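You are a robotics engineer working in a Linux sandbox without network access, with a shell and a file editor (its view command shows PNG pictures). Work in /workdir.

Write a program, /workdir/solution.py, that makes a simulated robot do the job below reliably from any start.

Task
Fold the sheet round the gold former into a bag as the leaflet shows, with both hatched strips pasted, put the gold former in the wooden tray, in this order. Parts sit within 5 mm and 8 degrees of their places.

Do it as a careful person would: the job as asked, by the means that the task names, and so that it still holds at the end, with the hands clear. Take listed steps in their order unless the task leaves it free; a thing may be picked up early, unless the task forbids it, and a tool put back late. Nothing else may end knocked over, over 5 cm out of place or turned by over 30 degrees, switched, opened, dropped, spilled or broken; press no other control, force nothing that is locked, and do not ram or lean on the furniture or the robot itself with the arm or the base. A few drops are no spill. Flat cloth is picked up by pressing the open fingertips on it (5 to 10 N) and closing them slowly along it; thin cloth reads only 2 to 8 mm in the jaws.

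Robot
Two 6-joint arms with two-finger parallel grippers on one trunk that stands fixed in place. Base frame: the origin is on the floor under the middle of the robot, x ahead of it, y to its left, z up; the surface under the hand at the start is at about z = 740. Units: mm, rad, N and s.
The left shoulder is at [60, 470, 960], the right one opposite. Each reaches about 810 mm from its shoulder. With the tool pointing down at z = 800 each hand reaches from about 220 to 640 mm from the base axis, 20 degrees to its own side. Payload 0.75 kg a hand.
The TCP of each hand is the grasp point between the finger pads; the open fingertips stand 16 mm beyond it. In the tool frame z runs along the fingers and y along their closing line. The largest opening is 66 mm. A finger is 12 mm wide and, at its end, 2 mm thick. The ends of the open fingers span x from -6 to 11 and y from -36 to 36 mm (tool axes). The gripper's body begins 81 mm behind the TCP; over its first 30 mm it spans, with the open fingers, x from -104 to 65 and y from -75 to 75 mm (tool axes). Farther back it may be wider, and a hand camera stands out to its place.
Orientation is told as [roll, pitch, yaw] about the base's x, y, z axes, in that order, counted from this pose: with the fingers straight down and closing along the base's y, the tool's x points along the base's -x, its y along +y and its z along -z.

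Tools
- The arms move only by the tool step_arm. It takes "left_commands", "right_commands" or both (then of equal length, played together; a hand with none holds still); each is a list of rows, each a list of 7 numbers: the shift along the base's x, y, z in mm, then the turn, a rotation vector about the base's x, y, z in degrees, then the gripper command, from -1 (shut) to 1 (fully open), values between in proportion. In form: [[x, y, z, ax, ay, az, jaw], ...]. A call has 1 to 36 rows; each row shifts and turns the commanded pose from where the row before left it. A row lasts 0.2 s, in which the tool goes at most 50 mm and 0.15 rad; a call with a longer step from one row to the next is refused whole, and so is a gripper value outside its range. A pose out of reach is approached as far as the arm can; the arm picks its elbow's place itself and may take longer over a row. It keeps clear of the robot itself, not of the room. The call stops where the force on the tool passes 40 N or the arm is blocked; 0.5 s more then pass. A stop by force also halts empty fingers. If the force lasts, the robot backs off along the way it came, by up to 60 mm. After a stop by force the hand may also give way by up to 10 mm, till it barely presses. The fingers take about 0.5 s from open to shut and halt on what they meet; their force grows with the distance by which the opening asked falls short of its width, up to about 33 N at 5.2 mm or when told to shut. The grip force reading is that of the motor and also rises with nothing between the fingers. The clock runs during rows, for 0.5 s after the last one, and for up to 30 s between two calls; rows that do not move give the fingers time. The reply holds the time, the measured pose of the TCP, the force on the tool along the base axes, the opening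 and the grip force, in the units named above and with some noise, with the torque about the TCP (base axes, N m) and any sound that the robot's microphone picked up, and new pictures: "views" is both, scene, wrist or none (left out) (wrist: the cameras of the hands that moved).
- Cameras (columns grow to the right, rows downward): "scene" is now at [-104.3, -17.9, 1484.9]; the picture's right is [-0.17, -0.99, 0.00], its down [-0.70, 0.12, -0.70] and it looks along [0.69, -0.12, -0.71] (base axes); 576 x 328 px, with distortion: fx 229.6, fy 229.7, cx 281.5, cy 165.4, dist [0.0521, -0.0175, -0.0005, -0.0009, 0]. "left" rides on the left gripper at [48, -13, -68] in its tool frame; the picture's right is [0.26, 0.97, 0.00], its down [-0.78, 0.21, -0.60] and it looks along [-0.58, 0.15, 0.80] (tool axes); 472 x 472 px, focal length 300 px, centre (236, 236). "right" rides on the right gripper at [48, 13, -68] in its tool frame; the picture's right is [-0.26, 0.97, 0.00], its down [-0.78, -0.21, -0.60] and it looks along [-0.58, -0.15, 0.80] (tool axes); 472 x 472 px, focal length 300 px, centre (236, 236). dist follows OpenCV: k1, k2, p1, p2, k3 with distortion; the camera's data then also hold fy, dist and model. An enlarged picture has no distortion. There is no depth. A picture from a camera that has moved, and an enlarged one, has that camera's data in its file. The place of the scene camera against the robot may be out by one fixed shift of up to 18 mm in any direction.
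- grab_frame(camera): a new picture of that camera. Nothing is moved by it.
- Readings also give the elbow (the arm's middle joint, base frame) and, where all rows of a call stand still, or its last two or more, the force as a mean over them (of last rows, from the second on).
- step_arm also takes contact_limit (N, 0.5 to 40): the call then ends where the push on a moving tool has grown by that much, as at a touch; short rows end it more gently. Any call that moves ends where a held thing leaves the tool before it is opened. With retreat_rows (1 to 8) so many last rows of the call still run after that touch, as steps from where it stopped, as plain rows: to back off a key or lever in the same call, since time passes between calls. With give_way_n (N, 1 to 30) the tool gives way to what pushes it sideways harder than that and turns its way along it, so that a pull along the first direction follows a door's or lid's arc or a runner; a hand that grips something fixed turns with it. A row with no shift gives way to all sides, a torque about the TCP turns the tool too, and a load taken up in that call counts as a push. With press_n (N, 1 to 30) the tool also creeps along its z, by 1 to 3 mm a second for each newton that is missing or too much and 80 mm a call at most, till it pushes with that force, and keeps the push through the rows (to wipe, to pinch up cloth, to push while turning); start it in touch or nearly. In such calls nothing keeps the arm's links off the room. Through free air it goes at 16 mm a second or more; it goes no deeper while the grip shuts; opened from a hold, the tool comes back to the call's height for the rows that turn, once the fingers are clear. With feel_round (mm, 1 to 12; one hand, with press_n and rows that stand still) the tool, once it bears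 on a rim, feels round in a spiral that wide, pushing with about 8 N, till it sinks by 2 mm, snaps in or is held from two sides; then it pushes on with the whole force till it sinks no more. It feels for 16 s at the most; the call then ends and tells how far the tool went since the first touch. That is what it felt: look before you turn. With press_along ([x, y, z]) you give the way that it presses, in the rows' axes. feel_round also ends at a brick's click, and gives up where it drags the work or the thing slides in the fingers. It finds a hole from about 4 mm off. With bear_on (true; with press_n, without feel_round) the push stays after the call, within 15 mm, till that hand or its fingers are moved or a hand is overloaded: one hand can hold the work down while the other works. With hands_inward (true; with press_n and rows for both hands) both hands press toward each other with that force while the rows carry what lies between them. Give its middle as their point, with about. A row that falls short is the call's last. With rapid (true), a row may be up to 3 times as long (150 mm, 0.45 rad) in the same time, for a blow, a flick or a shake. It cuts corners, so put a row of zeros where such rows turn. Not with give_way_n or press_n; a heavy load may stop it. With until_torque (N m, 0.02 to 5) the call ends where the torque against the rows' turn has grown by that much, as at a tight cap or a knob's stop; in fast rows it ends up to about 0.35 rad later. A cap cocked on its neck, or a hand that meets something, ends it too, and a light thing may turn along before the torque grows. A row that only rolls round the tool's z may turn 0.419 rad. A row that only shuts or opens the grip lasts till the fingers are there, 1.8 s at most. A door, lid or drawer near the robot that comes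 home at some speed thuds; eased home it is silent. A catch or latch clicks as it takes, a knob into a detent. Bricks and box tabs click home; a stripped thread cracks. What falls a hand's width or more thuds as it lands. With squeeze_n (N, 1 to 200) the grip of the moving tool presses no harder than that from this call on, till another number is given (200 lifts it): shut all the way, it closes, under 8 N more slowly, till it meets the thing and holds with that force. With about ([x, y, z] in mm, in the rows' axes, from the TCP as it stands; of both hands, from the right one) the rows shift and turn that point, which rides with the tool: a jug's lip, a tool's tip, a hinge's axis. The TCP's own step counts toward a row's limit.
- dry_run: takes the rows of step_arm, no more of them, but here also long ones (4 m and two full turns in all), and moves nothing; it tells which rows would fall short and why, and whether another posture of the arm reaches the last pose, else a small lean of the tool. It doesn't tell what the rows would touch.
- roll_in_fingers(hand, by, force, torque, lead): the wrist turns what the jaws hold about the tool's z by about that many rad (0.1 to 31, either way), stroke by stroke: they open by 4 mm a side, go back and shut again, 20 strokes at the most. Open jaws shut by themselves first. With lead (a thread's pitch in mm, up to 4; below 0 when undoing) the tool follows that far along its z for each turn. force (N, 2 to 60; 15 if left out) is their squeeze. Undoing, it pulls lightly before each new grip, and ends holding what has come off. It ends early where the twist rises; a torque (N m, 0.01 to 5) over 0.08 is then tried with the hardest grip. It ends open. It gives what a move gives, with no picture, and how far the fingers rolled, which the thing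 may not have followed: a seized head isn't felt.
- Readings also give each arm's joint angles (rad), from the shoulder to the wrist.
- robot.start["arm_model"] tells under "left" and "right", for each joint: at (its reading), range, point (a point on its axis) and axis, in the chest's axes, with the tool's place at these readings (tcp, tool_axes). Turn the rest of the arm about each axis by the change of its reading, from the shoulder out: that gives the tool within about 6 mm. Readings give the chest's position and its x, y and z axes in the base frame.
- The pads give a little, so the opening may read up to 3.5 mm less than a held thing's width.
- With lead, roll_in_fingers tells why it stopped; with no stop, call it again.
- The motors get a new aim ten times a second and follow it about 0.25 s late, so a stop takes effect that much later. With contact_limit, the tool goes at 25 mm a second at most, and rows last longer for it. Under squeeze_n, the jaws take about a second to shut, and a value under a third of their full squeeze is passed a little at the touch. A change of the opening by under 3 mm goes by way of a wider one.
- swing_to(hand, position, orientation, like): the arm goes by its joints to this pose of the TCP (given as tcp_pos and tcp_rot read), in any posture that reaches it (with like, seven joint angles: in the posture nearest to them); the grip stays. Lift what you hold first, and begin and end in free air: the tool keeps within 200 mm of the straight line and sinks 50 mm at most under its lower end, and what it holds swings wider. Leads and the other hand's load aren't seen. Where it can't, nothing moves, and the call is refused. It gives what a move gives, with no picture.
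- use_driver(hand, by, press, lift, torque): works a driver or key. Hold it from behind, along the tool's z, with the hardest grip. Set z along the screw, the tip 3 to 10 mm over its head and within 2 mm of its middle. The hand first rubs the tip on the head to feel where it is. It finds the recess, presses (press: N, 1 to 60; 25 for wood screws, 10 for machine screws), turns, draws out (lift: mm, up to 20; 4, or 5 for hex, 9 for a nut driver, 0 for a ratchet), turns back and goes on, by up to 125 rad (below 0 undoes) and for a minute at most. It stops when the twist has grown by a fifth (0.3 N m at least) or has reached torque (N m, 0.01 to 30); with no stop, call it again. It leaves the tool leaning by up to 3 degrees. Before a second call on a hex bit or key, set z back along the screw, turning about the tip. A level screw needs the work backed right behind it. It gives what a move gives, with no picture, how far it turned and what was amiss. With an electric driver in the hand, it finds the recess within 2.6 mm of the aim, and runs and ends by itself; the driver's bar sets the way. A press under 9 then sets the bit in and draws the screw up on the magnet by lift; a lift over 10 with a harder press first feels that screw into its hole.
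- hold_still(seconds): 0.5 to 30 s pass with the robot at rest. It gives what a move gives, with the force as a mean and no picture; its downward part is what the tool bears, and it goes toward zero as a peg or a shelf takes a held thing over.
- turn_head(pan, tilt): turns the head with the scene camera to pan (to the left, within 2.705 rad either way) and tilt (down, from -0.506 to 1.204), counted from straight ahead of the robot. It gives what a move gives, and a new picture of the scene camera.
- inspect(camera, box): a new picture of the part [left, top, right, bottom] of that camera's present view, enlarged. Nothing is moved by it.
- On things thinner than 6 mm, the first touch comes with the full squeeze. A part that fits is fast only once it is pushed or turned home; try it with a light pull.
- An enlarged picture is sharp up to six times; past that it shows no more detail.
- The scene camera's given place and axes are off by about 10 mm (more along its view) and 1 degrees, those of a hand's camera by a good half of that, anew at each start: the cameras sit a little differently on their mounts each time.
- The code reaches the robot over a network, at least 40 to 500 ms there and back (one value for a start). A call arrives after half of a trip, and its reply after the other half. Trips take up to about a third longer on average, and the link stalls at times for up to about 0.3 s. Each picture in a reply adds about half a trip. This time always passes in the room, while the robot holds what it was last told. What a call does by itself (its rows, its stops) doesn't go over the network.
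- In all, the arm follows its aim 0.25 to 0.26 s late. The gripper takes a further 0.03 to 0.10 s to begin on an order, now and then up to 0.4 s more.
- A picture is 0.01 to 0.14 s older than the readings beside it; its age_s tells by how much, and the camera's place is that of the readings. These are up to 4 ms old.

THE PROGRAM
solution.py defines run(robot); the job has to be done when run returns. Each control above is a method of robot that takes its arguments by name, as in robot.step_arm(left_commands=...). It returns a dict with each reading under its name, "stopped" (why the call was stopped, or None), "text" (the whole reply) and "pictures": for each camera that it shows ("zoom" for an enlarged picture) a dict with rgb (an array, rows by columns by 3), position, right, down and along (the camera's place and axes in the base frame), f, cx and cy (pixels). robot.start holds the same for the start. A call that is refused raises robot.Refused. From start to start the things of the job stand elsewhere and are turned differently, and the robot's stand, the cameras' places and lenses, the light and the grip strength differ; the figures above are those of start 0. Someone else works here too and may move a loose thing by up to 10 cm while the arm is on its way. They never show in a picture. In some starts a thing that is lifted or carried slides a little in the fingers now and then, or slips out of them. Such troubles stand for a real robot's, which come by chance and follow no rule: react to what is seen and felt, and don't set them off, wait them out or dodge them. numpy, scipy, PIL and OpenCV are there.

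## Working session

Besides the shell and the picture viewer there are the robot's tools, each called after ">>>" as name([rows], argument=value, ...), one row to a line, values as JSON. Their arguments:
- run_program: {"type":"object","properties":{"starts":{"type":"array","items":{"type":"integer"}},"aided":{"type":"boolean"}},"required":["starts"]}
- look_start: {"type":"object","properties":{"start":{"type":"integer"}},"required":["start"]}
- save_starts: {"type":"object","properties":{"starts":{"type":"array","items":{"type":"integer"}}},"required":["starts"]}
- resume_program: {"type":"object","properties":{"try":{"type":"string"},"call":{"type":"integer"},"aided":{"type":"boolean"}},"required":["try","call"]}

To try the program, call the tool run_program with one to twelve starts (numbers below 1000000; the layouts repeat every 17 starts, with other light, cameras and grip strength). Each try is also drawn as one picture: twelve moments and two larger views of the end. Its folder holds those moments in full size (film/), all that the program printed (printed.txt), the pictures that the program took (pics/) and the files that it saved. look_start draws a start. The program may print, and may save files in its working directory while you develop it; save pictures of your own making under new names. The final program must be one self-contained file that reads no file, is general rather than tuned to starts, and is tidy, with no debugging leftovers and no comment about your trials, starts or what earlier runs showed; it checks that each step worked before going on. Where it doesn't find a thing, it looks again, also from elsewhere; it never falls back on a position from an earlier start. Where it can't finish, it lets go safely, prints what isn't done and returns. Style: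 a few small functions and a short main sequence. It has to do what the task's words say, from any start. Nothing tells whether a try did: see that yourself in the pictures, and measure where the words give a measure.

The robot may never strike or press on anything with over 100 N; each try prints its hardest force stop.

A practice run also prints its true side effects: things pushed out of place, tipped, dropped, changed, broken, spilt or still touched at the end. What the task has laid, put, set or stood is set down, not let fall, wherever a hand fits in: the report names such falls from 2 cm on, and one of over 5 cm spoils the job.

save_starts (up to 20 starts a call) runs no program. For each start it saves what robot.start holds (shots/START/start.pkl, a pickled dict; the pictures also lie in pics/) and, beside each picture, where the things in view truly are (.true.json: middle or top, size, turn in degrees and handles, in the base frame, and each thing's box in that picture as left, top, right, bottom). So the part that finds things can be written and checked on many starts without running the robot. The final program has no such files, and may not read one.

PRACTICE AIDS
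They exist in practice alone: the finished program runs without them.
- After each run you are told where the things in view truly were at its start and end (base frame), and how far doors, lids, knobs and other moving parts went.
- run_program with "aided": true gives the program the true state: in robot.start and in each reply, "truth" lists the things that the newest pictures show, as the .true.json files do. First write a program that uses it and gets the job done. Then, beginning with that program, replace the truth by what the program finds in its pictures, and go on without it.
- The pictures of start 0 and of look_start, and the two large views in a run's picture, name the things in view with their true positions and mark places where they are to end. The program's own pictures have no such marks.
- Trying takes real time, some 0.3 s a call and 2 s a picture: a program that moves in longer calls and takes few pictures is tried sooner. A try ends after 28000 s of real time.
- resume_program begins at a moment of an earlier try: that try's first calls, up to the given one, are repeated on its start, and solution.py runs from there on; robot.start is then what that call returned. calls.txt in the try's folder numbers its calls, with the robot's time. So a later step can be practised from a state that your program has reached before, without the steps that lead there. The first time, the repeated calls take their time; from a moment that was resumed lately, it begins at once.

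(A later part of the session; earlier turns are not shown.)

```bash
cd /workdir && cat src/push.py src/room.py simg.py
```

```text
# ---------------------------------------------------------------- shifting the work to where the hands can get at it

class Push:
    """Fingertips bear on a point of the former and drive it, with its sheet, straight on or round a pivot."""
    SHARES = np.linspace(0, 1, 13)
    FARTHEST, WIDEST = 120, np.radians(72)

    def __init__(self, contact, heading, pivot=None):
        self.ahead, self.pivot, self.strokes = rz(np.radians(heading))[:, 0], pivot, []
        self.sense = 0 if pivot is None else np.sign((contact[0] - pivot) * heading)
        for tilt in (25, 0):
            for aside in (0, 90, -90, 180) if self.sense else (0, 180):
                overhang = 0.4 - np.tan(np.radians(tilt)) * np.cos(np.radians(aside))
                touch = contact - self.ahead * (5 + 17 * max(overhang, 0))
                places = [touch - 10 * self.ahead + 55 * Z, touch - 10 * self.ahead, touch]
                self.strokes.append(Stroke(places, heading + aside, tilt, 0, 0 if self.sense else OPEN, (3, 0, 16)))

    def stations(self, start, shares=SHARES):
        turn = self.sense * self.WIDEST * shares
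        if self.sense:
            local = np.c_[self.pivot * (1 - np.cos(turn)), -self.pivot * np.sin(turn), turn]
        else:
            local = np.outer(self.FARTHEST * shares, self.ahead)
        return carried((start, rz(start[..., YAW])), local)


TUBE_PUSHES = [Push((92.7, 0, 32), 180)] + [
    Push((u, v * sign, z), 90 * sign, pivot) for sign in (1, -1)
    for u, v, z, pivot in ((8, -49.5, 32, None), (133, -14, 22, -88), (-64, -49.5, 32, 110))]
SHEET_PUSHES = TUBE_PUSHES + [Push((-77.3, 0, 32), 0)]
YAW_WEIGHT = np.array([1, 1, 130])


def footprint(state):
    """Points along the edges of the work, in its own axes."""
    corners = WORK.corners(np.r_[0, 0, 0, state[3:]]) - TABLE * Z
    panels = corners[16:56].reshape(-1, 4, 3)
    edges = [panels + (np.roll(panels, 1, 1) - panels) * k / 3 for k in range(3)]
    return np.unique(np.vstack([corners[8:16], np.reshape(edges, (-1, 3))]).round(), axis=0)


def least_room(needs, stations):
    """The least of the rooms that several needs have at each station."""
    room = np.full(len(stations), 20.0)
    for need in needs:
        hopeful = room > -8
        if hopeful.any():
            room[hopeful] = np.minimum(room[hopeful], need(stations[hopeful]))
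    return room


def outcomes(bench, pushes, starts):
    """All that one push can do from these stations: rows of station, cost, and numbers of start, push and share."""
    shape, rows = footprint(bench.work), []
    for k, push in enumerate(pushes):
        stations = push.stations(starts)
        gap = np.minimum.accumulate(bench.room.clearance(shape, stations[:, 1:]), 1)
        ways = [stroke.riding(stations) for stroke in push.strokes]
        room = np.max([bench.room.rate(arm, way, 1) for arm in bench.arms for way in ways], 0)[:, 3:]
        i, j = np.nonzero((gap > -6) & (room > 4))
        cost = 4 * np.maximum(6 - gap[i, j], 0) + 2 * np.maximum(12 - room[i, j], 0)
        rows.append(np.c_[stations[i, j + 1], cost, i, np.full(len(i), k), j + 1])
    return np.vstack(rows)


def first_push(bench, pushes, goals, needs, enough):
    """Beam search for a short row of pushes that ends at a good station; gives the first one and its share, if any."""
    tree = cKDTree(np.vstack([goals + [0, 0, 2 * np.pi * k] for k in (-1, 0, 1)]) * YAW_WEIGHT)
    beam = visited = np.r_[bench.work[:2], wrap(bench.work[YAW]), np.zeros(4)][None]
    for depth in range(9):
        found = outcomes(bench, pushes, beam[:, :3])
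        if depth:
            parents = beam[found[:, 4].astype(int)]
            found[:, 3], found[:, 5:] = found[:, 3] + parents[:, 3], parents[:, 5:]
        distance = tree.query(found[:, :3] * YAW_WEIGHT)[0]
        near = found[distance < 20]
        room = least_room(needs, near[:, :3])
        if (room >= enough).any():
            best = near[np.where(room >= enough, room - 0.2 * near[:, 3] - 0.05 * near[:, 6], -np.inf).argmax()]
            print('   plan', depth + 1, best[:3] * [1, 1, 57.3], best[3:])  # DBG
            return pushes[int(best[5])], int(best[6])
        found = found[np.argsort(distance + found[:, 3])]
        found = found[cdist(found[:, :3] * YAW_WEIGHT, visited[:, :3] * YAW_WEIGHT).min(1) > 9]
        if not len(found):
            break
        beam = found[np.sort(np.unique(np.round(found[:, :3] * YAW_WEIGHT / 35), axis=0, return_index=True)[1])[:30]]
        visited = np.vstack([visited, beam])
    return None


def safe_share(bench, push, count):
    """Pushed by the handle, the flat sheet may also spin round its middle; the push ends while that has room too."""
    if bench.work[R_BACK] > 1 or not push.sense or push.pivot > 0:
        return count
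    spins = bench.work[:3] + np.outer(push.sense * np.minimum(1.6 * push.WIDEST * push.SHARES[1:count + 1], 0.8), Z)
    return max(np.logical_and.accumulate(bench.room.clearance(footprint(bench.work), spins) > -4).sum(), 1)


def shove(bench, push, count):
    stations = push.stations(bench.work[:3])[:safe_share(bench, push, count) + 1]
    ways = [stroke.riding(stations) for stroke in push.strokes]
    arm = max(bench.arms, key=lambda a: bench.choose(a, ways)[0])
    way = ways[bench.approach(arm, ways)]
    bench.confirm(bench.model, bench.work)
    bench.follow(arm, way[1:2])
    bench.follow(arm, way[2:], free=False)
    bench.work[:3] = stations[-1]
    bench.lift(arm, *-8 * push.ahead)
    bench.park(arm)
    print('   pushed by', arm.side, 'to', stations[-1] * [1, 1, 57.3])  # DBG


def arrange(bench, pushes, needs, yaws):
    """Pushes the work about until it lies at one of these yaws (degrees) with room for what is to be done next."""
    grid = np.array(np.meshgrid(np.arange(330, 521, 13), np.arange(-80, 281, 13), np.radians(yaws))).reshape(3, -1).T
    room = least_room(needs, grid)
    enough = min(14, room.max() - 3)
    for _ in range(26):
        print('   stations', room.max(), enough, (room >= enough).sum(), least_room(needs, bench.work[None, :3]))  # DBG
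        if least_room(needs, bench.work[None, :3])[0] >= max(min(enough - 1, 10), -5):
            return
        plan = first_push(bench, pushes, grid[room >= enough], needs, max(enough, -4))
        enough -= 0.4 if plan else 4
        if plan:
            shove(bench, *plan)
            bench.confirm_tray()
            bench.find_work()
    raise Trouble('the work cannot be pushed to where the hands can get at it')


# ---------------------------------------------------------------- keeping clear

OPEN = 66.0
HAND_BODY = np.vstack([box((-18, 25), np.linspace(-76, 76, 7), (-73, -100)),
                       box((45, 65), (-25, 0, 25), (-66, -111)),
                       box((-115, -85, -55), (-25, 0, 25), (-93, -140)),
                       box((-30, 30), (0,), (-130, -165, -200, -230)),
                       box((-15, 15), (-28, 28), (-130, -165, -200, -230))])
FINGER_BODY = np.vstack([box((-4, 10), (1,), (16,)), box((-7, 12), (5,), (7,)), box((-9, 15), (9,), (-1,)),
                         box((-12, 17), (3, 13), (-10,)), box((-26, 31), (6, 27), (-45,))])
DECK_FRONT, DECK_TOP = 180.0, 842.0
HOLDER_INSET, FREE_BEHIND = 220.0, 155.0  # how much table there is before the holder, and clear of things behind it


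def hand_points(jaw):
    finger = FINGER_BODY + [0, jaw / 2, 0]
    return np.vstack([finger, finger * [1, -1, 1], HAND_BODY])


def carried(pose, points):
    """Points that ride with a pose, or with each of an array of poses."""
    return pose[0][..., None, :] + points @ np.swapaxes(pose[1], -1, -2)


def frame(station):
    """The pose of a thing that lies on the table at x, y and yaw."""
    return station[..., :3] * [1, 1, 0] + TABLE * Z, rz(station[..., YAW])


def outside(*gaps):
    """Distance from a body, given how far each point lies beyond each of its bounds."""
    gaps = np.array(gaps)
    return np.sqrt((np.maximum(gaps, 0) ** 2).sum(0)) + np.minimum(gaps.max(0), 0)


class Way:
    """The poses that one point of a hand runs through in the base frame, with the jaws at some opening."""

    def __init__(self, places, turns, jaw, point):
        self.places, self.turns, self.jaw, self.point = places, turns, jaw, point

    def __getitem__(self, part):
        return Way(self.places[part], self.turns[part], self.jaw, self.point)

    def __add__(self, shift):
        return Way(self.places + shift, self.turns, self.jaw, self.point)

    def poses(self):
        return zip(self.places, self.turns)


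class Stroke:
    """A way in the axes of the work. Heading, tilt and roll hold for all of its places, or are given for each."""

    def __init__(self, places, heading, tilt, roll=0, jaw=OPEN, point=TIP):
        self.places, self.jaw, self.point = np.array(places, float), jaw, np.array(point, float)
        self.turns = np.broadcast_to(hand(heading, tilt, roll), (len(self.places), 3, 3))

    def at(self, station):
        base = frame(station)
        return Way(carried(base, self.places), base[1][..., None, :, :] @ self.turns, self.jaw, self.point)

    def riding(self, stations):
        """The way at the first of a row of stations, whose end then goes along with the work to the others."""
        way = self.at(stations)
        return Way(np.concatenate([way.places[..., 0, :-1, :], way.places[..., -1, :]], -2),
                   np.concatenate([way.turns[..., 0, :-1, :, :], way.turns[..., -1, :, :]], -3), self.jaw, self.point)


class Room:
    """What stands round the work: holder with bottle, tray, the leaflet and other things at the back."""

    def __init__(self):
        self.holder = self.tray = np.array([-500.0, 0, 0])  # out of the way until they have been seen
        self.seat = self.holder  # where the left hand has found the bottle in the holder
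        self.back = 540.0

    def gaps(self, points, floor=5):
        """Distance of each point from the nearest of these things, with the tray filled up to floor."""
        x, y, z = np.moveaxis(points - TABLE * Z, -1, 0)
        across = np.hypot(x - self.holder[0], y - self.holder[1])
        local = np.abs((points[..., :2] - self.tray[:2]) @ rz(self.tray[2])[:2, :2])
        rim = outside(local[..., 0] - 142, local[..., 1] - 72)
        return np.min([outside(across - 40, z - 7), outside(across - 29, z - 74), outside(across - 22, z - 144),
                       outside(np.abs(rim) - 3, z - 20), outside(rim, z - floor),
                       outside(self.back + 0.3 * z - x, -60 - y, z - 280), outside(self.back + 130 - x, z - 180),
                       outside(x - DECK_FRONT, z + TABLE - DECK_TOP)], axis=0)

    def hand_gap(self, arm, q, jaw):
        """Distance of a hand from these things and from the robot's deck, and of its body from the table."""
        shape = hand_points(jaw)
        points, read = carried(arm.pose(q, TCP), shape), carried(forward(arm.side, q), shape)
        deck = outside(read[..., 0] - DECK_FRONT, read[..., 2] - DECK_TOP)
        table = np.where(shape[:, 2] < -50, points[..., 2] - TABLE, np.inf)
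        return np.min([self.gaps(points), deck, table], axis=(0, -1))

    def rate(self, arm, way, bend):
        """How comfortably (mm of room, the joints' leeway counted alike) an arm gets as far as each pose of a way."""
        q = arm.solve(way.places, way.turns, way.point, bend)
        smooth = np.logical_and.accumulate((np.abs(np.diff(q, axis=-2, prepend=q[..., :1, :])) < 1.6).all(-1), -1)
        room, q = np.full(smooth.shape, -99.0), q[smooth]
        room[smooth] = np.minimum(100 * leeway(q), self.hand_gap(arm, q, way.jaw))
        return np.minimum.accumulate(room, -1)

    def best(self, arm, strokes, stations):
        """The room that an arm has for the best of several strokes, at each of an array of stations of the work."""
        return np.max([self.rate(arm, s.at(stations), bend)[..., -1] for s in strokes for bend in (1, -1)], 0)

    def inset(self, point, stations):
        """How far a point of the work lies behind the table's front edge."""
        return carried(frame(stations), np.array([point]))[..., 0, X] - self.holder[X] + HOLDER_INSET

    def clearance(self, shape, stations):
        gaps = self.gaps(carried(frame(stations), shape), floor=20)
        return np.minimum(gaps.min(-1), self.inset((15, 0, 0), stations) - 35)


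def raised(arm, q, height):
    """The posture q with its wrist lifted to a height, and drawn in where it would be out of reach."""
    wrist = links(arm.side, q)[1] - SHOULDER[arm.side]
    wrist[2] = max(wrist[2], height - SHOULDER[arm.side][2])
    far = np.linalg.norm(wrist[:2])
    wrist[:2] *= np.clip(far, 240, np.sqrt(560 ** 2 - wrist[2] ** 2)) / far
    return np.r_[inverse(arm.side, SHOULDER[arm.side] + wrist - HAND * Z, DOWN)[:3], q[3:]]
# kinematic dry run of the whole job with stubbed senses: sim.py seeds...
import time,sys,json,glob
for f in 'base arm vision survey room bench push bottle tube end main dbg'.split(): exec(compile(''.join(l if '# DBG' not in l else '\n' for l in open(f'src/{f}.py')),f'src/{f}.py','exec'))
src=open('plan1.py').read(); exec(src[src.index('def layout'):src.index('def sim(')])
print=builtins.print
class Fk: start={}; Refused=KeyError
b0=restore(Fk(),'runs/059_start28/k009.pkl')
def one(s):
    rng=np.random.default_rng(s); b=setup(s%17,rng); log=[]; n=rng.normal
    b.room.holder=np.r_[b.room.holder[:2]+n(size=2)*3,0]; b.room.tray+=n(size=3)*[3,3,.01]; b.work[:3]+=n(size=3)*[3,3,.01]
    rig=b.rig=Rig.__new__(Rig); rig.left,rig.right=b.arms; b.move,b.grip=rig.move,None; worst=[99,'']; calls=[0]
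    for a,a0 in zip(b.arms,b0.arms): a.mount=a0.mount; a.errors=np.r_[a.errors[:13],n(size=5)*[.004,.004,2,3,1]]; a.width=66; a.force=np.zeros(3); a.push=np.zeros(3)
    def play(paths,**k):
        calls[0]+=max(map(len,paths.values()))+6
        for a,p in paths.items():
            g=b.room.hand_gap(a,np.array(p),max(a.jaw,a.width if a.jaw==0 and a.held else 0)).min()
            if g<worst[0] and not (a is b.left and any(f.name in('take','put_back','fly','lift') for f in traceback.extract_stack())): worst[:]=g,a.side+':'+'/'.join(f.name for f in traceback.extract_stack()[2:-1])
            a.q=a.aim=p[-1]
        d=cdist(*[carried(a.pose(point=TCP),hand_points(a.jaw)) for a in b.arms]).min()
        if d<5: log.append(f'HANDS{d:.0f}')
    def grip(a,o): a.jaw=o; a.held=o==0; a.width=o or 28; return a.width
    def setp(a,q): a.q=a.aim=q
    for a in b.arms: a.held=False
    rig.play=play; b.grip=grip; rig.set_posture=setp
    b.robot=type('R',(),{'hold_still':lambda *a,**k:None,'Refused':KeyError})()
    def fw(): b.work[:3]+=n(size=3)*[2.5,2.5,.025]; return type('F',(),{'model':WORK})
    b.find_work=fw; b.brace=None; b.confirm_tray=b.find_tray=b.find_holder=lambda:None; b.confirm=lambda m,s,**k:type('F',(),{'state':s}); b.hand_view=lambda *a,**k:type("V",(),{"pos":np.array([48,-13,-68.]),"on_level":lambda p,z:p,"project":lambda p:p,"gold":np.ones(3,bool),"wood":np.ones(3,bool)})
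    b.search=lambda *a,**k:type('F',(),{'state':a[2][:3].copy()+n(size=3)*[2,2,.02]})
    ax1=rot(n(size=3)*[.01,.04,.01])@unit(Bottle.NOZZLE); c1=Bottle.NOZZLE-101*unit(Bottle.NOZZLE)+n(size=3)*[3,1,3]; b.room.seat=np.zeros(3)
    G=globals(); G['sight_band']=lambda v,ax:(np.r_[b.room.holder[:2],857],ax) if ax[2]==-1 else (c1,ax1)
    G['headroom']=lambda b,a,blk,**k:a.pose(point=TCP)[0][2]-774; bc=G.setdefault('bc0',best_carry)
    def bc2(*a):
        r=bc(*a)
        if len(a[2])>1 and 'm' not in ''.join(log): log.append(f'm{r[0]:.1f}')
        return r
    G['best_carry']=bc2
    G['paint']=lambda *a:np.ones(3)
    G['bare_spots']=lambda *a:[]; m=iter([83,55,-77]); G['find_mouth']=lambda *a:next(m)
    G['Fit']=type('F',(),{'__init__':lambda *a:None,'refine':lambda s,*a:s,'scan':lambda s,k,v:v[-1],'share':1})
    def sw(b): b.work[[L_SIDE,R_SIDE]]=HALF_RAISED; b.work[:3]+=n(size=3)*[2,2,.01]
    G['sight_wings']=sw
    sh=G.setdefault('shove0',shove)
    def sh2(bench,push,count):
        w=bench.work[:3].copy(); sh(bench,push,count); spin=bench.work[R_BACK]<1 and push.sense and push.pivot<0 and rng.random()<.3; log.append('s' if spin else 'p')
        if spin: bench.work[:3]=w+np.clip(1.6*(bench.work[YAW]-w[2]),-.8,.8)*Z
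        c=bench.room.clearance(footprint(bench.work),bench.work[:3])
        if c<-6: log.append(f'({c:.0f})')
    G['shove']=sh2
    b.work[6:]=np.pi/2; b.model=WORK
    st=rng.uniform([330,60,-1.95],[455,200,-1.2],(400,3)); r=least_room(end_needs(b),st); st=st[r>=min(10,r.max())][0]; st[:2]+=25*rz(st[2])[:2,0]
    for _ in range(99):
        a=rng.uniform(-.6,.6); d=rng.uniform(80,100)*np.array([np.cos(a),np.sin(a),0]); loc=d@rz(st[2])
        if loc[0]>-25 and Room.gaps(b.room,carried(frame(st+d),footprint(b.work)),20).min()>(5 if d[0]<50 else -40) and (st+d)[0]>b.room.holder[0]-160: break
    b.work[:3]=st+d; log.append(str((b.work[:3]*[1,1,57.3]).round().astype(int)))
    log.append(f'r{b.room.best(b.right,GRIPS,b.work[None,:3])[0]:.0f}')
    try:
        fetch_former(b); log.append(str((b.work[:3]*[1,1,57.3]).round().astype(int))); put_former_in_tray(b)
        res='ok'
    except Trouble as e: res='FAIL '+str(e)+' '+'/'.join(f.name for f in traceback.extract_tb(e.__traceback__)[1:])
    print(s,s%17,res,''.join(log),f'gap {worst[0]:.0f} {worst[1] if worst[0]<3 else ""} {calls[0]/5:.0f}s',flush=True)
for s in map(int,sys.argv[1:]): one(s)
```

```bash
cd /workdir && cat src/bench.py; sed -n 1,200p src/arm.py
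```

```text
# ---------------------------------------------------------------- the robot at its table

PLACE = np.array([10, 10, 0.1])
ALL_YAWS = np.radians(np.arange(-180, 180, 5))


class Bench:
    """Arms, scene camera and what is known of the things on the table."""

    def __init__(self, robot):
        self.robot, self.rig, self.room = robot, Rig(robot), Room()
        self.left, self.right = self.arms = self.rig.left, self.rig.right
        self.move, self.grip = self.rig.move, self.rig.grip
        self.model, self.work = WORK, FLAT.copy()
        for arm in self.arms:
            self.rig.set_posture(arm, self.rest(1))
        self.eye = Eye(robot)
        self.survey = self.brace = None

    def at(self, *point):
        """A point given in the sheet's axes."""
        return WORK.place(self.work, point)

    def toward(self, *direction):
        return rz(self.work[YAW]) @ direction

    @staticmethod
    def rest(bend):
        return np.array([0, -0.3, 1.8, 0, 1.3 if bend > 0 else -0.5, 0])

    def gap(self, arm, q):
        """Distance of a hand from everything, the other hand and the level of the work's top included."""
        other = self.right if arm is self.left else self.left
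        points = carried(arm.pose(q, TCP), hand_points(OPEN))
        return min(self.room.hand_gap(arm, q, OPEN), points[:, 2].min() - WORK.corners(self.work)[:, 2].max(),
                   cdist(points, carried(other.pose(point=TCP), hand_points(other.jaw))).min() - 15)

    def travel(self, arm, goal, margin=25.0, **options):
        """Takes the arm through free air to a posture, over the things on the table where need be."""
        arm.push = np.zeros(3)
        if goal[4] * arm.aim[4] < 0:
            self.park(arm)
            self.rig.set_posture(arm, self.rest(goal[4]))
        out, down = self.way_up(arm, arm.aim, margin), self.way_up(arm, goal, margin)[::-1]
        wanted = min(margin, self.gap(arm, out[-1]) - 3, self.gap(arm, down[0]) - 3)
        routes = [[]] + [[raised(arm, out[-1], h), raised(arm, down[0], h)] for h in (1050, 1130, 1240)]
        routes.append([routes[-1][0], self.rest(goal[4]), routes[-1][1]])
        lacks = [max(wanted - min(self.gap(arm, q) for q in swing(out[-1], *route, down[0])), 0) for route in routes]
        if min(lacks): print('   lacks', np.array(lacks), wanted)  # DBG
        if min(lacks) > margin / 2:
            raise Trouble(f'no clear way for the {arm.side} arm')
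        return self.rig.play({arm: swing(*out, *routes[np.argmin(lacks)], *down)}, **options)

    def way_up(self, arm, q, margin):
        """Postures that take the hand up from q, edging away from what is near, until it is in the clear."""
        way, (p, r) = [q], arm.pose(q)
        steps = np.array([[0, 0, 20], [8, 0, 20], [0, 8, 20], [-8, 0, 20], [0, -8, 20]])
        while len(way) < 10 and self.gap(arm, way[-1]) < margin + 15:
            higher = arm.solve(p + steps, r, bend=np.sign(q[4]))
            near = np.flatnonzero(np.abs(higher - way[-1]).max(1) < 1)
            if not len(near):
                break
            k = near[np.minimum(self.room.hand_gap(arm, higher[near], OPEN), 15).argmax()]
            way.append(higher[k])
            p = p + steps[k]
        return way

    def park(self, *arms):
        for arm in arms or self.arms:
            if np.abs(arm.aim - self.rest(arm.aim[4])).max() > 0.1:
                self.travel(arm, self.rest(arm.aim[4]))

    def choose(self, arm, ways, bends=(1, -1)):
        """Room, number and wrist bend of the best of some ways: roomy enough, early in the list, bent as the arm is."""
        options = [(self.room.rate(arm, way, bend)[-1], k, bend) for k, way in enumerate(ways) for bend in bends]
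        return max(options, key=lambda o: min(o[0], 15) - o[1] / len(ways) + 1.5 * o[2] * np.sign(arm.aim[4]))

    def approach(self, arm, ways, bends=(1, -1)):
        """Picks one of several ways, takes the hand to its first pose and returns its number."""
        room, k, bend = self.choose(arm, ways, bends)
        if room < -8:
            raise Trouble(f'no room for the {arm.side} hand')
        arm.jaw = ways[k].jaw
        self.travel(arm, arm.solve(ways[k].places[0], ways[k].turns[0], ways[k].point, bend))
        return k

    def follow(self, arm, way, **options):
        return self.move(arm, *way.poses(), point=way.point, **options)

    def lift(self, arm, *shift):
        """Ends a push and draws the hand away by a shift in the sheet's axes."""
        arm.push, (p, r) = np.zeros(3), arm.pose(arm.aim)
        self.move(arm, (p + self.toward(*shift), r))

    def hand_view(self, arm, on_tool=False):
        """A new picture of a hand's camera, placed in the base frame or in the tool's axes."""
        view = View(self.robot.grab_frame(camera=arm.side)['pictures'][arm.side])
        view.pos, view.axes = arm.camera(None if on_tool else arm.q, arm.errors)
        return view

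    def lookouts(self, state):
        """Views of a thing's last place and of the whole table by the scene camera, then by each hand that is free."""
        if state[X] > 0:
            yield self.eye.look(frame(state)[0], 700), None
        for width in (1350, 900):
            yield self.eye.look(np.array([410, 90, TABLE]), width), None
        for arm in self.arms:
            for turn in (0.3, 0.9) if arm.jaw or arm.width < 10 else ():
                self.travel(arm, np.array([turn, 0, 1.45, 0, 2, 0]))
                view = self.hand_view(arm)
                self.park(arm)
                yield view, arm

    def search(self, name, model, state, yaws=ALL_YAWS, width=560, rough=None):
        """Finds a thing anywhere on the table, by a rough model first if one is given. Returns the fit."""
        spread = np.r_[PLACE * [1, 1, len(yaws) > 1], np.zeros(len(state) - 3)]
        for view, arm in self.lookouts(state):
            score, guess = locate(view, rough or model, yaws)
            print('   search', name, round(score, 2), guess[:3] * [1, 1, 57.3], end='')  # DBG
            if score > 0.35:
                guess = np.r_[guess, state[3:]]
                close = self.eye.look(frame(guess)[0] + 30 * Z, width)
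                for v in (close, view) if arm else (close,):
                    fit = Fit(v, model, guess, spread).refine((16, 8), (COLOUR,)).refine((10, 5, 3))
                    print(' fit', round(fit.share, 2), fit.count, fit.state[:3] * [1, 1, 57.3]); show(fit, name)  # DBG
                    if fit.share > (0.35 if v is close else 0.55):
                        return fit
        raise Trouble(f'the {name} is not to be seen')

    def find_holder(self):
        self.room.holder = self.search('holder', HOLDER, self.room.holder, [0], 400).state

    def find_tray(self):
        self.room.tray = self.search('tray', TRAY, self.room.tray, ALL_YAWS[18:54]).state

    def find_work(self):
        wrapped = self.model is WORK and self.work[R_BACK] > 1
        fit = self.search('work', self.model, self.work, rough=wrapped_former() if wrapped else FORMER)
        self.work = fit.state
        return fit

    def confirm(self, model, state, within=5):
        """Makes sure, with the hands on the spot, that a thing still lies where it was found."""
        view = self.eye.look(model.corners(state).mean(0), 560)
        fit = Fit(view, model, state, np.r_[0.06 * within * PLACE, np.zeros(len(state) - 3)]).refine((within, 3))
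        print('   confirm', round(fit.share, 2), fit.count, (fit.state - state)[:3] * [1, 1, 57.3])  # DBG
        if fit.share < 0.35 or np.abs(model.corners(fit.state) - model.corners(state)).max() > within:
            show(fit, 'moved')  # DBG
            raise Trouble('a thing is not where it was expected')
        return fit

    def hands_in(self, view):
        """The part of a view that the hands may cover."""
        return np.any([silhouette(view, carried(a.pose(point=TCP), hand_points(a.width))) for a in self.arms], 0)

    def confirm_tray(self):
        """Hand and former hide most of its edges; but no table may show where it should be, and no wood beside it."""
        view = self.eye.look(frame(self.room.tray)[0], 560)
        shape = paint(view, TRAY, self.room.tray)
        inside = cv2.erode(shape, np.ones((7, 7))) == WOOD
        beside = cv2.dilate(shape, np.ones((51, 51))) > cv2.dilate(shape, np.ones((9, 9)))
        bare = (view.yellow < 0.13) & (view.light > -0.2)
        amiss = (inside & bare | beside & view.wood) & ~self.hands_in(view)
        print('   tray amiss', amiss.sum() / inside.sum())  # DBG
        if amiss.sum() > 0.08 * inside.sum():
            raise Trouble('the tray has been moved')

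    def viewpoints(self, arm, count):
        """Postures, as unlike as can be, from which the hand camera sees the work."""
        target, dice = self.at(0, 0, 35), np.random.default_rng(0)
        aside, tilt, roll, far = dice.uniform([-50, 0, -95, 190], [50, 60, 95, 320], (500, 4)).T
        r = hand(arm.bearing(target) + aside, tilt, roll)
        q = arm.solve(target - r @ arm.mount[1] @ unit([0, -0.3, 1]) * far[:, None], r, arm.mount[0], 1)
        options = np.array([o for o in q[leeway(q) > 0.15] if self.gap(arm, o) > 45])
        if not len(options):
            return []
        chosen = [options.mean(0)]
        for _ in range(count):
            apart = np.linalg.norm((options[:, None] - chosen) * [2, 2, 2, 1, 1.5, 0.7], axis=2).min(1)
            chosen.append(options[apart.argmax()])
        return sorted(chosen[1:], key=lambda o: o[3] - 0.5 * o[5])

    def calibrate(self, arm, count):
        """Shows the flat work to the scene camera and then, from so many postures, to a hand's camera."""
        view = self.find_work().view
        self.survey.new_station(self.work, 5 * PLACE)
        self.survey.add(self.eye, None, sight_work(view, self.work, 0.02, 15))
        pictures, good, arm.jaw = [], 0, OPEN
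        for q in self.viewpoints(arm, count):
            pictures.append(self.travel(arm, q, margin=42, views='wrist')['pictures'][arm.side])
            view = View(pictures[-1])
            view.pos, view.axes = arm.camera(arm.q, arm.errors)
            self.work[:3] = self.survey.station
            fit = sight_work(view, self.work, 0.06, 10, arm.pose()[0])
            print(round(fit.share, 2), fit.x[-3:], end=' ')  # DBG
            if fit.share > 0.55:
                self.survey.add(arm, arm.q, fit)
                good += 1
        self.park(arm)
        if good < 0.6 * count:
            raise Trouble(f'the {arm.side} camera does not make out the sheet')
        fit = sight_fingers(arm, pictures)
        print('fingers', round(fit.share, 2))  # DBG
        if fit.share > 0.6:
            self.survey.add(arm, None, fit)
        self.work[:3] = self.survey.station
        self.confirm(WORK, self.work)


# ---------------------------------------------------------------- the arms

TCP, TIP = np.zeros(3), np.array([0.0, 0.0, 16.0])
SAG = np.array([0, 3.4, 2.0, 11, 4, 0]) * 1e-3
FRICTION = np.array([3.0, 10.0, 7.5, 3.0, 4.2, 4.2]) * 1e-3
LOAD_FRICTION = np.array([0, 1.45, 0, 0, 0, 0]) * 1e-3
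SOFTNESS = np.array([4, 3.85, 4, 11, 12, 40]) * 1e-3


def swing(*postures):
    """Joint path through postures, straight in the joints."""
    path = []
    for q0, q1 in zip(postures, postures[1:]):
        n = int(np.ceil(max(np.linalg.norm((q1 - q0) * [14, 14, 10, 7.5, 7.5, 7]), 1)))
        path += [q0 + (q1 - q0) * k / n for k in range(1, n + 1)]
    return path


class Arm:
    """One arm: maps true tool poses to joint readings, and leads the command by the joints' sag and friction."""

    def __init__(self, side, reply):
        self.side = side
        self.errors = np.zeros(18)  # joint zeros, flex under load, turn and shift of the camera and of the shoulder
        self.sent = read_pose(reply, side)
        self.read(reply)
        self.aim = self.q
        self.jaw = self.width
        self.push = np.zeros(3)  # the force (N) that the fingertips are to put on what they touch
        view, (p, r) = View(reply['pictures'][side]), self.sent
        self.mount = (view.pos - p) @ r, r.T @ view.axes
        self.sense = np.zeros(6)  # the way that each joint last went
        self.lag = np.zeros(12)  # bias and extra friction of the joints, learned as the arm moves
        self.doubt = np.diag(np.r_[[0.003] * 6, 0.25 * FRICTION] ** 2)

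    def read(self, reply):
        joints = read_joints(reply, self.side)
        q = inverse(self.side, *read_pose(reply, self.side), np.copysign(1, joints[4]))
        self.q = q if np.abs(q - joints).max() < 0.05 else joints
        self.width = reply[self.side + '_width']
        self.force = np.array(reply[self.side + '_wrist_force'], float)  # DBG

    def slip(self, q, errors):
        return errors[:6] + errors[6] * gravity(self.side, q)

    def stand(self, errors):
        """Shift and tilt that take the whole arm from where it is said to be mounted to where it is."""
        tilt = rot([*errors[13:15], 0])
        return SHOULDER[self.side] - tilt @ SHOULDER[self.side] + errors[15:], tilt

    def pose(self, q=None, point=TIP, errors=None):
        q, errors = self.q if q is None else q, self.errors if errors is None else errors
        (p, r), (shift, tilt) = forward(self.side, q + self.slip(q, errors)), self.stand(errors)
        return shift + (p + r @ point) @ tilt.T, tilt @ r

    def camera(self, q, errors):
        """Place and axes of the hand camera; without joint readings, in the tool's axes."""
        p, r = (TCP, np.eye(3)) if q is None else self.pose(q, TCP, errors)
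        return p + r @ (self.mount[0] + errors[10:13]), r @ rot(errors[7:10]) @ self.mount[1]

    def bearing(self, place):
        d = place[..., :2] - SHOULDER[self.side][:2]
        return np.degrees(np.arctan2(d[..., 1], d[..., 0]))

    def solve(self, p, r, point=TIP, bend=None):
        """Joint readings that truly put this point of the tool at p; NaN where the arm has no leeway."""
        shift, tilt = self.stand(self.errors)
        q = inverse(self.side, (p - r @ point - shift) @ tilt, tilt.T @ r, bend or np.sign(self.aim[4]))
        q = wrap(q - self.slip(q, self.errors))
        return np.where(leeway(q)[..., None] > 0, q, np.nan)

    def line(self, *poses, point=TIP, step=8.0, turn=0.09):
        """Joint path through (place, orientation) pairs on straight lines."""
        path, (p0, r0) = [], self.pose(self.aim, point)
        for p1, r1 in poses:
            spin = rotvec(r1 @ r0.T)
            n = int(np.ceil(max(np.linalg.norm(p1 - p0) / step, np.linalg.norm(spin) / turn, 1)))
            path += [self.solve(p0 + (p1 - p0) * k / n, rot(spin * k / n) @ r0, point) for k in range(1, n + 1)]
            p0, r0 = p1, r1
        if not np.abs(np.diff([self.aim] + path, axis=0)).max() < 1.0:
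            raise Trouble(f'the {self.side} arm does not reach {np.round(p0)}')
        return path

    def rows(self, path, ease):
        """Rows that lead each joint by its friction. With ease the lead is dropped at the end, so nothing creeps on."""
        rows, held, sense = [], self.aim.copy(), np.zeros(6)
        for q in path + path[-1:] * 2:
            going = np.abs(q - held) > 0.12 * FRICTION
            sense[going], held[going] = np.sign(q - held)[going], q[going]
            rows += self.rows_to(q, sense)
        self.aim, self.sense = path[-1], sense
        return rows + (self.rows_to(self.aim, 0) if ease else [])

    def rows_to(self, q, sense):
        load, (at, axes) = gravity(self.side, q), joint_axes(self.side, q)
        lead = sense * (FRICTION + LOAD_FRICTION * np.abs(load) + self.lag[6:]) - SAG * load - self.lag[:6]
        p, r = forward(self.side, q + lead + SOFTNESS * (np.cross(axes, at[5] - at) @ self.push) / 1000)
        shift, spin = p - self.sent[0], rotvec(r @ self.sent[1].T)
        n = int(max(np.linalg.norm(shift) / 49, np.linalg.norm(spin) / 0.147)) + 1
        self.sent = p, r
        return [[*(shift / n).tolist(), *np.degrees(spin / n).tolist(), self.jaw_command()]] * n

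    def jaw_command(self):
        return float(np.clip(self.jaw / 33 - 1, -1, 1))

    def learn(self, before):
        """Kalman update of the lag model from where a free move came to rest."""
        travel = np.abs(self.q - before)
        moved = (self.sense != 0) & (travel > 0.003)
        h = np.hstack([np.eye(6), -np.diag(self.sense)])[moved]
        fresh = 0.35 + min(1.0, 2 * travel.max())
        self.doubt += np.diag((fresh * np.r_[[0.0015] * 6, 0.05 * FRICTION]) ** 2)
        gain = self.doubt @ h.T @ np.linalg.inv(h @ self.doubt @ h.T + 0.001 ** 2 * np.eye(len(h)))
        self.lag += gain @ np.clip(self.q - self.aim, -0.01, 0.01)[moved]
        self.lag = np.clip(self.lag, np.r_[[-0.015] * 6, -0.5 * FRICTION], np.r_[[0.015] * 6, FRICTION])
        self.doubt -= gain @ h @ self.doubt


class Rig:
    """Both arms and the calls that move them."""

    def __init__(self, robot):
        self.robot = robot
        self.left, self.right = Arm('left', robot.start), Arm('right', robot.start)

    def set_posture(self, arm, q):
        """Lets the robot take a posture by its joints; the commanded pose is then known exactly."""
        p, r = forward(arm.side, q)
        arm.read(self.robot.swing_to(hand=arm.side, position=p.tolist(), like=np.insert(q, 2, 0).tolist(),
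                                     orientation=Rotation.from_matrix(r @ DOWN).as_euler('xyz').tolist()))
        arm.sent, arm.aim = (p, r), arm.q

    def play(self, paths, free=True, ease=True, **options):
        """Runs joint paths, given by arm, together. free says that they end touching nothing."""
        before = {arm: arm.q for arm in paths}
        rows = {arm: arm.rows(path, ease) for arm, path in paths.items()}
        count = max(map(len, rows.values()))
        for r in rows.values():
            r += [[0.0] * 6 + r[-1][6:]] * (count - len(r))
        for part in np.array_split(np.arange(count), (count + 35) // 36):
            commands = {arm.side + '_commands': [r[k] for k in part] for arm, r in rows.items()}
            reply = self.robot.step_arm(**commands, **options)
            self.left.read(reply)
            self.right.read(reply)
            if reply['stopped']:
                for arm in paths:
                    arm.sent, arm.aim = read_pose(reply, arm.side), arm.q
                raise Trouble(reply['stopped'])
        for arm in paths:
            if np.abs(arm.q - arm.aim).max() > 0.2:
                self.set_posture(arm, arm.q)
                raise Trouble(f'the {arm.side} arm left its path')
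            if free:
                arm.learn(before[arm])
                arm.aim = arm.q
        return reply

    def move(self, arm, *poses, point=TIP, step=8.0, turn=0.09, within=None, **options):
        """Moves on straight lines; with within, corrects the end until the point is that near (mm)."""
        reply = self.play({arm: arm.line(*poses, point=point, step=step, turn=turn)}, **options)
        for _ in range(2 if within else 0):
            if np.linalg.norm(arm.pose(point=point)[0] - poses[-1][0]) > within:
                reply = self.play({arm: arm.line(poses[-1], point=point)}, **options)
        return reply

    def grip(self, arm, opening, **options):
        arm.jaw = opening
        arm.read(self.robot.step_arm(**{arm.side + '_commands': [[0.0] * 6 + [arm.jaw_command()]] * 5}, **options))
        return arm.width


def hand(heading, tilt, roll=0.0):
    """Tool orientation (degrees): the fingers lean from straight down toward heading, rolled about their own axis."""
    return rz(np.radians(heading)) @ ry(-np.radians(tilt)) @ rz(np.radians(roll)) @ DOWN
```

```bash
cd /workdir && sed 's/^    try:$/    for k,push in enumerate(TUBE_PUSHES):\n        stations=push.stations(b.work[None,:3]); gap=b.room.clearance(footprint(b.work),stations[:,:])[0]; ways=[s_.riding(stations) for s_ in push.strokes]\n        print(k,gap.round().astype(int),[np.max([b.room.rate(arm,way,1) for way in ways],0)[0,[0,1,2,3,5,8]].round().astype(int) for arm in b.arms])\n    print("tray",b.room.tray*[1,1,57.3],"holder",b.room.holder,"back",b.room.back)\n    try:/' simg.py | sed 's/^    for k,push in enumerate(TUBE_PUSHES):/    b.room.back=max(b.room.back,b.room.holder[X]+FREE_BEHIND,FORMER.corners(b.work)[:,X].max())\n&/' > simh.py && nproc && (for s in 225 233 216; do OMP_NUM_THREADS=1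 timeout 280 python simh.py $s > /tmp/h$s.txt 2>&1 & done; wait; cat /tmp/h225.txt /tmp/h233.txt /tmp/h216.txt)
```

```text
2
0 [ 2  6  9 12 15 18 21 25 28 31 34 37 40] [array([-99, -99, -99, -99, -99, -99]), array([-99, -99, -99, -99, -99, -99])]
1 [   2   -7  -17  -26  -36  -45  -54  -64  -73  -83  -92 -102 -111] [array([33, 24, 23, 21, 18, 12]), array([-99, -99, -99, -99, -99, -99])]
2 [   2  -12  -26  -43  -61  -77  -91 -103 -112 -119 -124 -126 -126] [array([-99, -99, -99, -99, -99, -99]), array([ 23,  -1,  -1, -99, -99, -99])]
3 [   2   -2   -6   -9  -27  -46  -64  -81  -97 -111 -123 -134 -131] [array([56, 45, 44, 44, 44, 29]), array([-99, -99, -99, -99, -99, -99])]
4 [  2  12   6  -3  -9  -9  -9  -9  -9 -11 -15 -19 -20] [array([-99, -99, -99, -99, -99, -99]), array([-99, -99, -99, -99, -99, -99])]
5 [ 2  1 -9 -9 -9 -9 -9 -9 -9 -7  2 16 33] [array([-99, -99, -99, -99, -99, -99]), array([-99, -99, -99, -99, -99, -99])]
6 [  2   7  10   4  -2  -4 -10 -15 -17 -12 -20 -20 -20] [array([26,  9,  9,  9,  9,  9]), array([-99, -99, -99, -99, -99, -99])]
tray [402.2 -85.   -5.2] holder [430.8 424.6   0. ] back 618.6603587162508
225 4 FAIL the work cannot be pushed to where the hands can get at it fetch_former/arrange [543  95 -72]r-99 gap 99  0s
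0 [ 2  5  8 11 14 16 19 22 25 28 31 34 36] [array([-99, -99, -99, -99, -99, -99]), array([-99, -99, -99, -99, -99, -99])]
1 [  2  -7 -17 -27 -36 -46 -50 -53 -59 -69 -78 -88 -97] [array([ 24,  16,  15,  13,   8, -99]), array([ 30,  22,  18,  14,   4, -99])]
2 [   2  -13  -27  -39  -50  -59  -67  -73  -95 -118 -128 -131 -131] [array([-99, -99, -99, -99, -99, -99]), array([ 43,  20,  20,  20, -10, -99])]
3 [   2   -2   -6  -13  -32  -51  -69  -85 -100 -114 -107 -105 -106] [array([52, 43, 42, 42, 42, 24]), array([-99, -99, -99, -99, -99, -99])]
4 [ 2 12 17 14 11  8  5  2 -1 -2 -4 -7 -9] [array([-99, -99, -99, -99, -99, -99]), array([-99, -99, -99, -99, -99, -99])]
5 [ 2 18 16 16 17 19 25 33 43 57 67 71 76] [array([-99, -99, -99, -99, -99, -99]), array([ 3, -6, -6, -6, -6, -6])]
6 [ 2  7 12 17 22 24 20 16 13 10  8  9 10] [array([21,  5,  5,  5,  5,  5]), array([-99, -99, -99, -99, -99, -99])]
tray [ 522.5 -202.7   -0.3] holder [432.8 383.6   0. ] back 597.2017276132939
233 12 ok [524  38 -73]r-99ppp[346 -62  -3]m6.5 gap 6  103s
0 [ 3  5  8 11 13 16 19 21 24 27 29 32 35] [array([-99, -99, -99, -99, -99, -99]), array([-99, -99, -99, -99, -99, -99])]
1 [  3  -7 -16 -26 -36 -45 -55 -65 -74 -78 -81 -89 -98] [array([38, 29, 28, 27, 24, 18]), array([ 26,  18,  14,   9, -99, -99])]
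2 [   3  -12  -26  -39  -50  -60  -71  -91 -113 -123 -129 -133 -134] [array([-99, -99, -99, -99, -99, -99]), array([ 43,  34,  31,  20, -23, -99])]
3 [   3   -1   -5  -15  -34  -53  -70  -87 -101 -115 -116 -115 -111] [array([61, 51, 50, 50, 45, 22]), array([-99, -99, -99, -99, -99, -99])]
4 [ 3 12 22 32 34 31 28 25 23 20 17 14 11] [array([-99, -99, -99, -99, -99, -99]), array([-99, -99, -99, -99, -99, -99])]
5 [ 3 19 36 39 40 43 48 55 58 62 66 70 75] [array([-99, -99, -99, -99, -99, -99]), array([  4, -12, -12, -12, -12, -12])]
6 [ 3  7 12 17 14 12 11 10  9  9  9 10 11] [array([19,  2,  2,  2,  2,  2]), array([-99, -99, -99, -99, -99, -99])]
tray [ 518.7 -203.5   -1.1] holder [429. 373.   0.] back 583.9873778640113
216 12 ok [511  60 -75]r-99p[525  69 -83]m-98.0 gap -1 right:put_former_in_tray/carry_former/take_handle/follow/move 85s
```

```bash
cd /workdir && cat dev.sh src/dbg.py; grep -n "def leeway" -A8 src/base.py; ls runs/104_start245 runs/105_start245 | head -80; tail -45 runs/104_start245/calls.txt | cut -c1-200
```

```text
#!/bin/bash
# dev.sh [stop: part of a step name] [NNN_startK/kNNN]   builds a development solution.py; debug output goes to log.txt
cd /workdir; cat src/{base,arm,vision,survey,room,bench,push,bottle,tube,end,main,dbg}.py > solution.py
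cat >> solution.py <<X
STOP, PKL = '$1', '$2'
X


def draw(fit, scale=1):
    im = cv2.resize(np.ascontiguousarray(fit.view.rgb), None, fx=scale, fy=scale)
    w, px, n, kind = fit.samples((0, 1, 2, 3))
    for p, k in zip(px, kind):
        cv2.circle(im, tuple(int(round(v)) for v in ((p + .5) * scale - .5) * 16), 16, [(255, 0, 0), (0, 200, 0), (255, 0, 255), (0, 160, 255)][k], -1, cv2.LINE_AA, 4)
    cv2.putText(im, f'{fit.share:.2f} {fit.count}', (5, im.shape[0] - 8), 0, 0.6, (255, 0, 0), 2)
    return im
def show(fit, name):
    n = Spy.me.n if Spy.me else 0; cv2.imwrite(f'v{n:03d}_{name}.jpg', draw(fit)[..., ::-1])
    v = fit.view; np.savez_compressed(f'v{n:03d}_{name}.npz', rgb=v.rgb, position=v.pos, right=v.axes[:, 0], down=v.axes[:, 1], along=v.axes[:, 2], f=v.f, cx=v.centre[0] + .5, cy=v.centre[1] + .5, state=fit.prior[:-6])
def sheet(ims, cols, name, scale=1):
    h = max(i.shape[0] for i in ims); w = max(i.shape[1] for i in ims); rows = (len(ims) + cols - 1) // cols
    M = np.zeros((h * rows, w * cols, 3), np.uint8)
    for k, i in enumerate(ims): M[k // cols * h:k // cols * h + i.shape[0], k % cols * w:k % cols * w + i.shape[1]] = i
    cv2.imwrite(name, cv2.resize(M, None, fx=scale, fy=scale, interpolation=cv2.INTER_AREA)[..., ::-1])
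def tdict(reply):
    return {x['name'].replace('white scored ', '').replace('sheet ', '').replace(' flap',''): x for x in reply.get('truth') or []}
def true_flat(reply):
    t = tdict(reply)
    ref = {('gold former','centre'):(33.7,0),('sheet','centre'):(0,0),('bottom','centre'):(-102.4,0),('bottom','pivot'):(-81.3,0),('left back','centre'):(1.1,127.8),('left back','pivot'):(1.4,98.8),('left point','centre'):(-95.7,126),('left point','pivot'):(-80,122.3),('left side','centre'):(1.4,74.4),('left tuck','centre'):(-92,74.4),('right back','centre'):(1.1,-129.3),('right back','pivot'):(1.4,-100.3),('right point','centre'):(-95.7,-127.4),('right point','pivot'):(-80,-123.7),('right side','centre'):(1.4,-75.3),('right tuck','centre'):(-92,-75.3)}
    a = np.array([complex(*v) for k, v in ref.items() if k[0] in t]); b = np.array([complex(*t[k[0]][k[1]][:2]) for k in ref if k[0] in t])
    r = ((b - b.mean()) * np.conj(a - a.mean())).sum(); r /= abs(r); o = b.mean() - r * a.mean()
    s = FLAT.copy(); s[:3] = o.real, o.imag, np.angle(r); return s
import pickle, io, traceback
np.set_printoptions(precision=1, suppress=True, linewidth=220)
class Spy:
    me = None
    def __init__(s, robot): Spy.me = s; s.r = robot; s.n = 0; s.start = robot.start; s.Refused = robot.Refused; s.last = robot.start; s.t = robot.start.get('time', 0); s.truth = tdict(robot.start)
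    def __getattr__(s, k):
        f = getattr(s.r, k)
        def g(**kw):
            s.n += 1; r = f(**kw); s.last = r; s.t = r.get('time', s.t); s.truth.update(tdict(r))
            if r.get('stopped'): print('STOPPED', s.n, r['stopped'])
            for l in r.get('text', '').split('\n'):
                if 'sound' in l or 'thud' in l: print('SOUND', s.n, l)
            return r
        return g
class _P(pickle.Pickler):
    def persistent_id(s, o):
        if isinstance(o, Spy): return 'robot'
        if o is Survey.miss: return 'Survey.miss'
        if isinstance(o, type) and globals().get(o.__name__) is o and o.__module__ == Spy.__module__: return o.__name__
class Stop(BaseException): pass
def keep(job, name):
    job.robot.hold_still(seconds=0.5); job.done = getattr(job, 'done', []) + [name]
    with open(f'k{job.robot.n:03d}.pkl', 'wb') as f: _P(f).dump((job.robot.n, job))
    if STOP and STOP in name: raise Stop
import builtins
def print(*a, **k):
    if not Spy.me or not Spy.me.start or str(a[0]).startswith(('Trouble', 'Not done', 'The bag', 'STOPPED', 'SOUND')): builtins.print(*[str(x)[:160] if Spy.me and Spy.me.start else x for x in a], **k)
    if Spy.me and Spy.me.start:
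        with open('log.txt', 'a') as f: builtins.print(*a, **k, file=f)
def run(robot):
    b = restore(robot, '/workdir/runs/' + PKL + '.pkl') if PKL else Bench(Spy(robot)); done = list(getattr(b, 'done', []))
    try:
        for prepare, steps in STAGES:
            def once(b):
                if prepare.__name__ in done: done.remove(prepare.__name__)
                else: prepare(b)
            once.__name__ = prepare.__name__; steps = {k: v for k, v in steps.items() if k not in done}
            if not steps:
                if b.done[-1] in dict(STAGES)[prepare]: let_go(b)
            elif carry_out(b, once, steps): return print('Not done')
        print('The bag is done')
    except Stop: pass
    except Exception: builtins.print(traceback.format_exc()[-900:]); tell(b, 'CRASH')
def restore(robot, blob):
    spy = Spy(robot); u = pickle.Unpickler(io.BytesIO(blob) if isinstance(blob, bytes) else open(blob, 'rb'))
    u.persistent_load = lambda k: spy if k == 'robot' else eval(k)
    spy.n, job = u.load()
    return job
def tell(job, tag='', point=None):
    if not job.robot.truth: return print(tag, f't={job.robot.t:.0f} (call {job.robot.n})')
    v = job.eye.look(WORK.place(job.work, [0, 0, 25]), 520); t = job.robot.truth; F = rz(job.work[YAW]); o = job.at(0, 0, 0)
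    cv2.imwrite(f'v{job.robot.n:03d}_T{tag.replace("== ", "").split()[0]}.jpg', v.rgb[..., ::-1])
    print(tag, f't={job.robot.t:.0f}', ' '.join(f"{abs(t[k]['now']):.0f}" if k in t else '?' for k in ('left side','left back','right side','right back','left tuck','right tuck','left point','right point','bottom')),
          *[f"| {k[-6:]} {(t[k]['centre'] - o) @ F - d} {np.degrees(wrap(2 * (np.radians(t[k]['yaw'] + 90) - job.work[YAW]))) / 2:.0f} t{t[k]['tilt']}" for k, d in (('sheet', 0), ('gold former', np.array([33.7, 0, 25]))) if k in t],
          '' if point is None else f'tip {(job.left.pose(point=np.array(point))[0] - o) @ F}', '' if point is None else f'F {job.left.force @ F} {job.right.force @ F}', f'({job.robot.n})')
    return v
102:def leeway(q):
103-    """How far (rad) a posture is from the joints' ends, from a straight elbow and from a straight wrist."""
104-    ends = np.minimum(q - LIMITS[:, 0], LIMITS[:, 1] - q).min(-1)
105-    return np.nan_to_num(np.min([ends, q[..., 2] - 0.36, np.abs(q[..., 4]) - 0.14], 0) - 0.03, nan=-1)
106-
107-
108-def read_pose(reply, side):
109-    return (np.array(reply[side + '_tcp_pos'], float),
110-            Rotation.from_euler('xyz', reply[side + '_tcp_rot']).as_matrix() @ DOWN)
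runs/104_start245:
calls.txt
film
film.png
pics
printed.txt
solution.py

runs/105_start245:
calls.txt
film
film.png
k009.pkl
k038.pkl
k066.pkl
k126.pkl
k137.pkl
k153.pkl
k186.pkl
k229.pkl
k285.pkl
k337.pkl
k345.pkl
k376.pkl
log.txt
pics
printed.txt
solution.py
v005_holder.jpg
v005_holder.npz
v007_tray.jpg
v007_tray.npz
v008_Tlook_round.jpg
v011_sheet.jpg
v011_sheet.npz
v027_sheet.jpg
v027_sheet.npz
v037_Tgauging.jpg
v042_holder.jpg
v042_holder.npz
v044_tray.jpg
v044_tray.npz
v046_sheet.jpg
v046_sheet.npz
v055_sheet.jpg
v055_sheet.npz
v064_sheet.jpg
v064_sheet.npz
v065_Tlay_out_sheet.jpg
v068_holder.jpg
v068_holder.npz
v091_paste.jpg
v091_paste.npz
v125_Tpasting.jpg
v135_Treleased.jpg
v136_Traising.jpg
v152_Tclosing.jpg
v157_tray.jpg
v157_tray.npz
v159_sheet.jpg
v159_sheet.npz
v168_sheet.jpg
v168_sheet.npz
v177_sheet.jpg
v177_sheet.npz
v185_Thold_tube.jpg
v197_flap8.jpg
v197_flap8.npz
v198_Tseen.jpg
v207_flap12.jpg
v207_flap12.npz
v208_Tseen.jpg
v216_flap9.jpg
v216_flap9.npz
v217_Tseen.jpg
v224_flap13.jpg
v224_flap13.npz
v225_Tseen.jpg
v228_Tfolding.jpg
v231_holder.jpg
321 793.2 s step_arm
322 793.5 s inspect
323 794.0 s inspect
324 794.4 s inspect
325 794.9 s inspect
326 802.9 s step_arm
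327 803.2 s inspect
328 804.9 s step_arm
329 806.4 s step_arm
330 813.0 s step_arm
331 813.2 s inspect
332 813.7 s inspect
333 814.2 s inspect
334 814.7 s inspect
335 820.6 s step_arm
336 825.1 s step_arm
337 825.4 s inspect
338 828.1 s step_arm
339 829.6 s step_arm
340 831.4 s step_arm
341 833.4 s step_arm
342 833.6 s inspect
343 835.8 s step_arm
344 836.0 s inspect
345 838.0 s step_arm
346 838.2 s inspect
347 840.1 s step_arm
348 842.4 s step_arm
349 845.6 s step_arm
350 847.1 s step_arm
351 848.7 s step_arm
352 850.6 s step_arm
353 858.8 s step_arm
354 859.0 s inspect
355 859.5 s inspect
356 859.9 s inspect
357 860.4 s inspect
358 864.8 s step_arm
359 866.3 s step_arm
360 866.6 s inspect
361 867.0 s inspect
362 867.4 s inspect
363 868.0 s inspect
364 872.2 s step_arm
365 873.7 s step_arm
```

```bash
cd /workdir && cat runs/104_start245/printed.txt; grep -n "STOP, PKL" -A25 runs/102_start234/solution.py | head -50
```

```text
Trouble while putting the former in the tray: a thing is not where it was expected
Trouble while putting the former in the tray: stopped in row 4 (right hand): the force on the tool passed its limit at 40 N (the readings are from after the stop); the commanded pose is now the measured one
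Trouble while putting the former in the tray: no room for the right hand
Trouble while putting the former in the tray: no room for the right hand
Not done: putting the former in the tray
2114:STOP, PKL = '', ''
2115-def run(robot):
2116-    b = restore(robot, '/workdir/runs/084_start217/k250.pkl'); b.robot.n = 199
2117-    for a in b.arms:
2118-        a.errors = np.r_[a.errors, np.zeros(5)]; a.read(b.robot.hold_still(seconds=0.5))
2119-    L = b.left
2120-    L.errors[10:13] = np.array([46.2, -9.1, -60]) - L.mount[0]; L.errors[7:10] = 0
2121-    b.rig.set_posture(L, b.rest(1))
2122-    try:
2123-        for k in range(2):
2124-            bottle = Bottle(b); bottle.take()
2125-            try:
2126-                bottle.lift(); builtins.print('sits well', bottle.sits_well())
2127-            finally:
2128-                bottle.put_back()
2129-            b.park(L)
2130-    except Exception: builtins.print(traceback.format_exc()[-900:])
```

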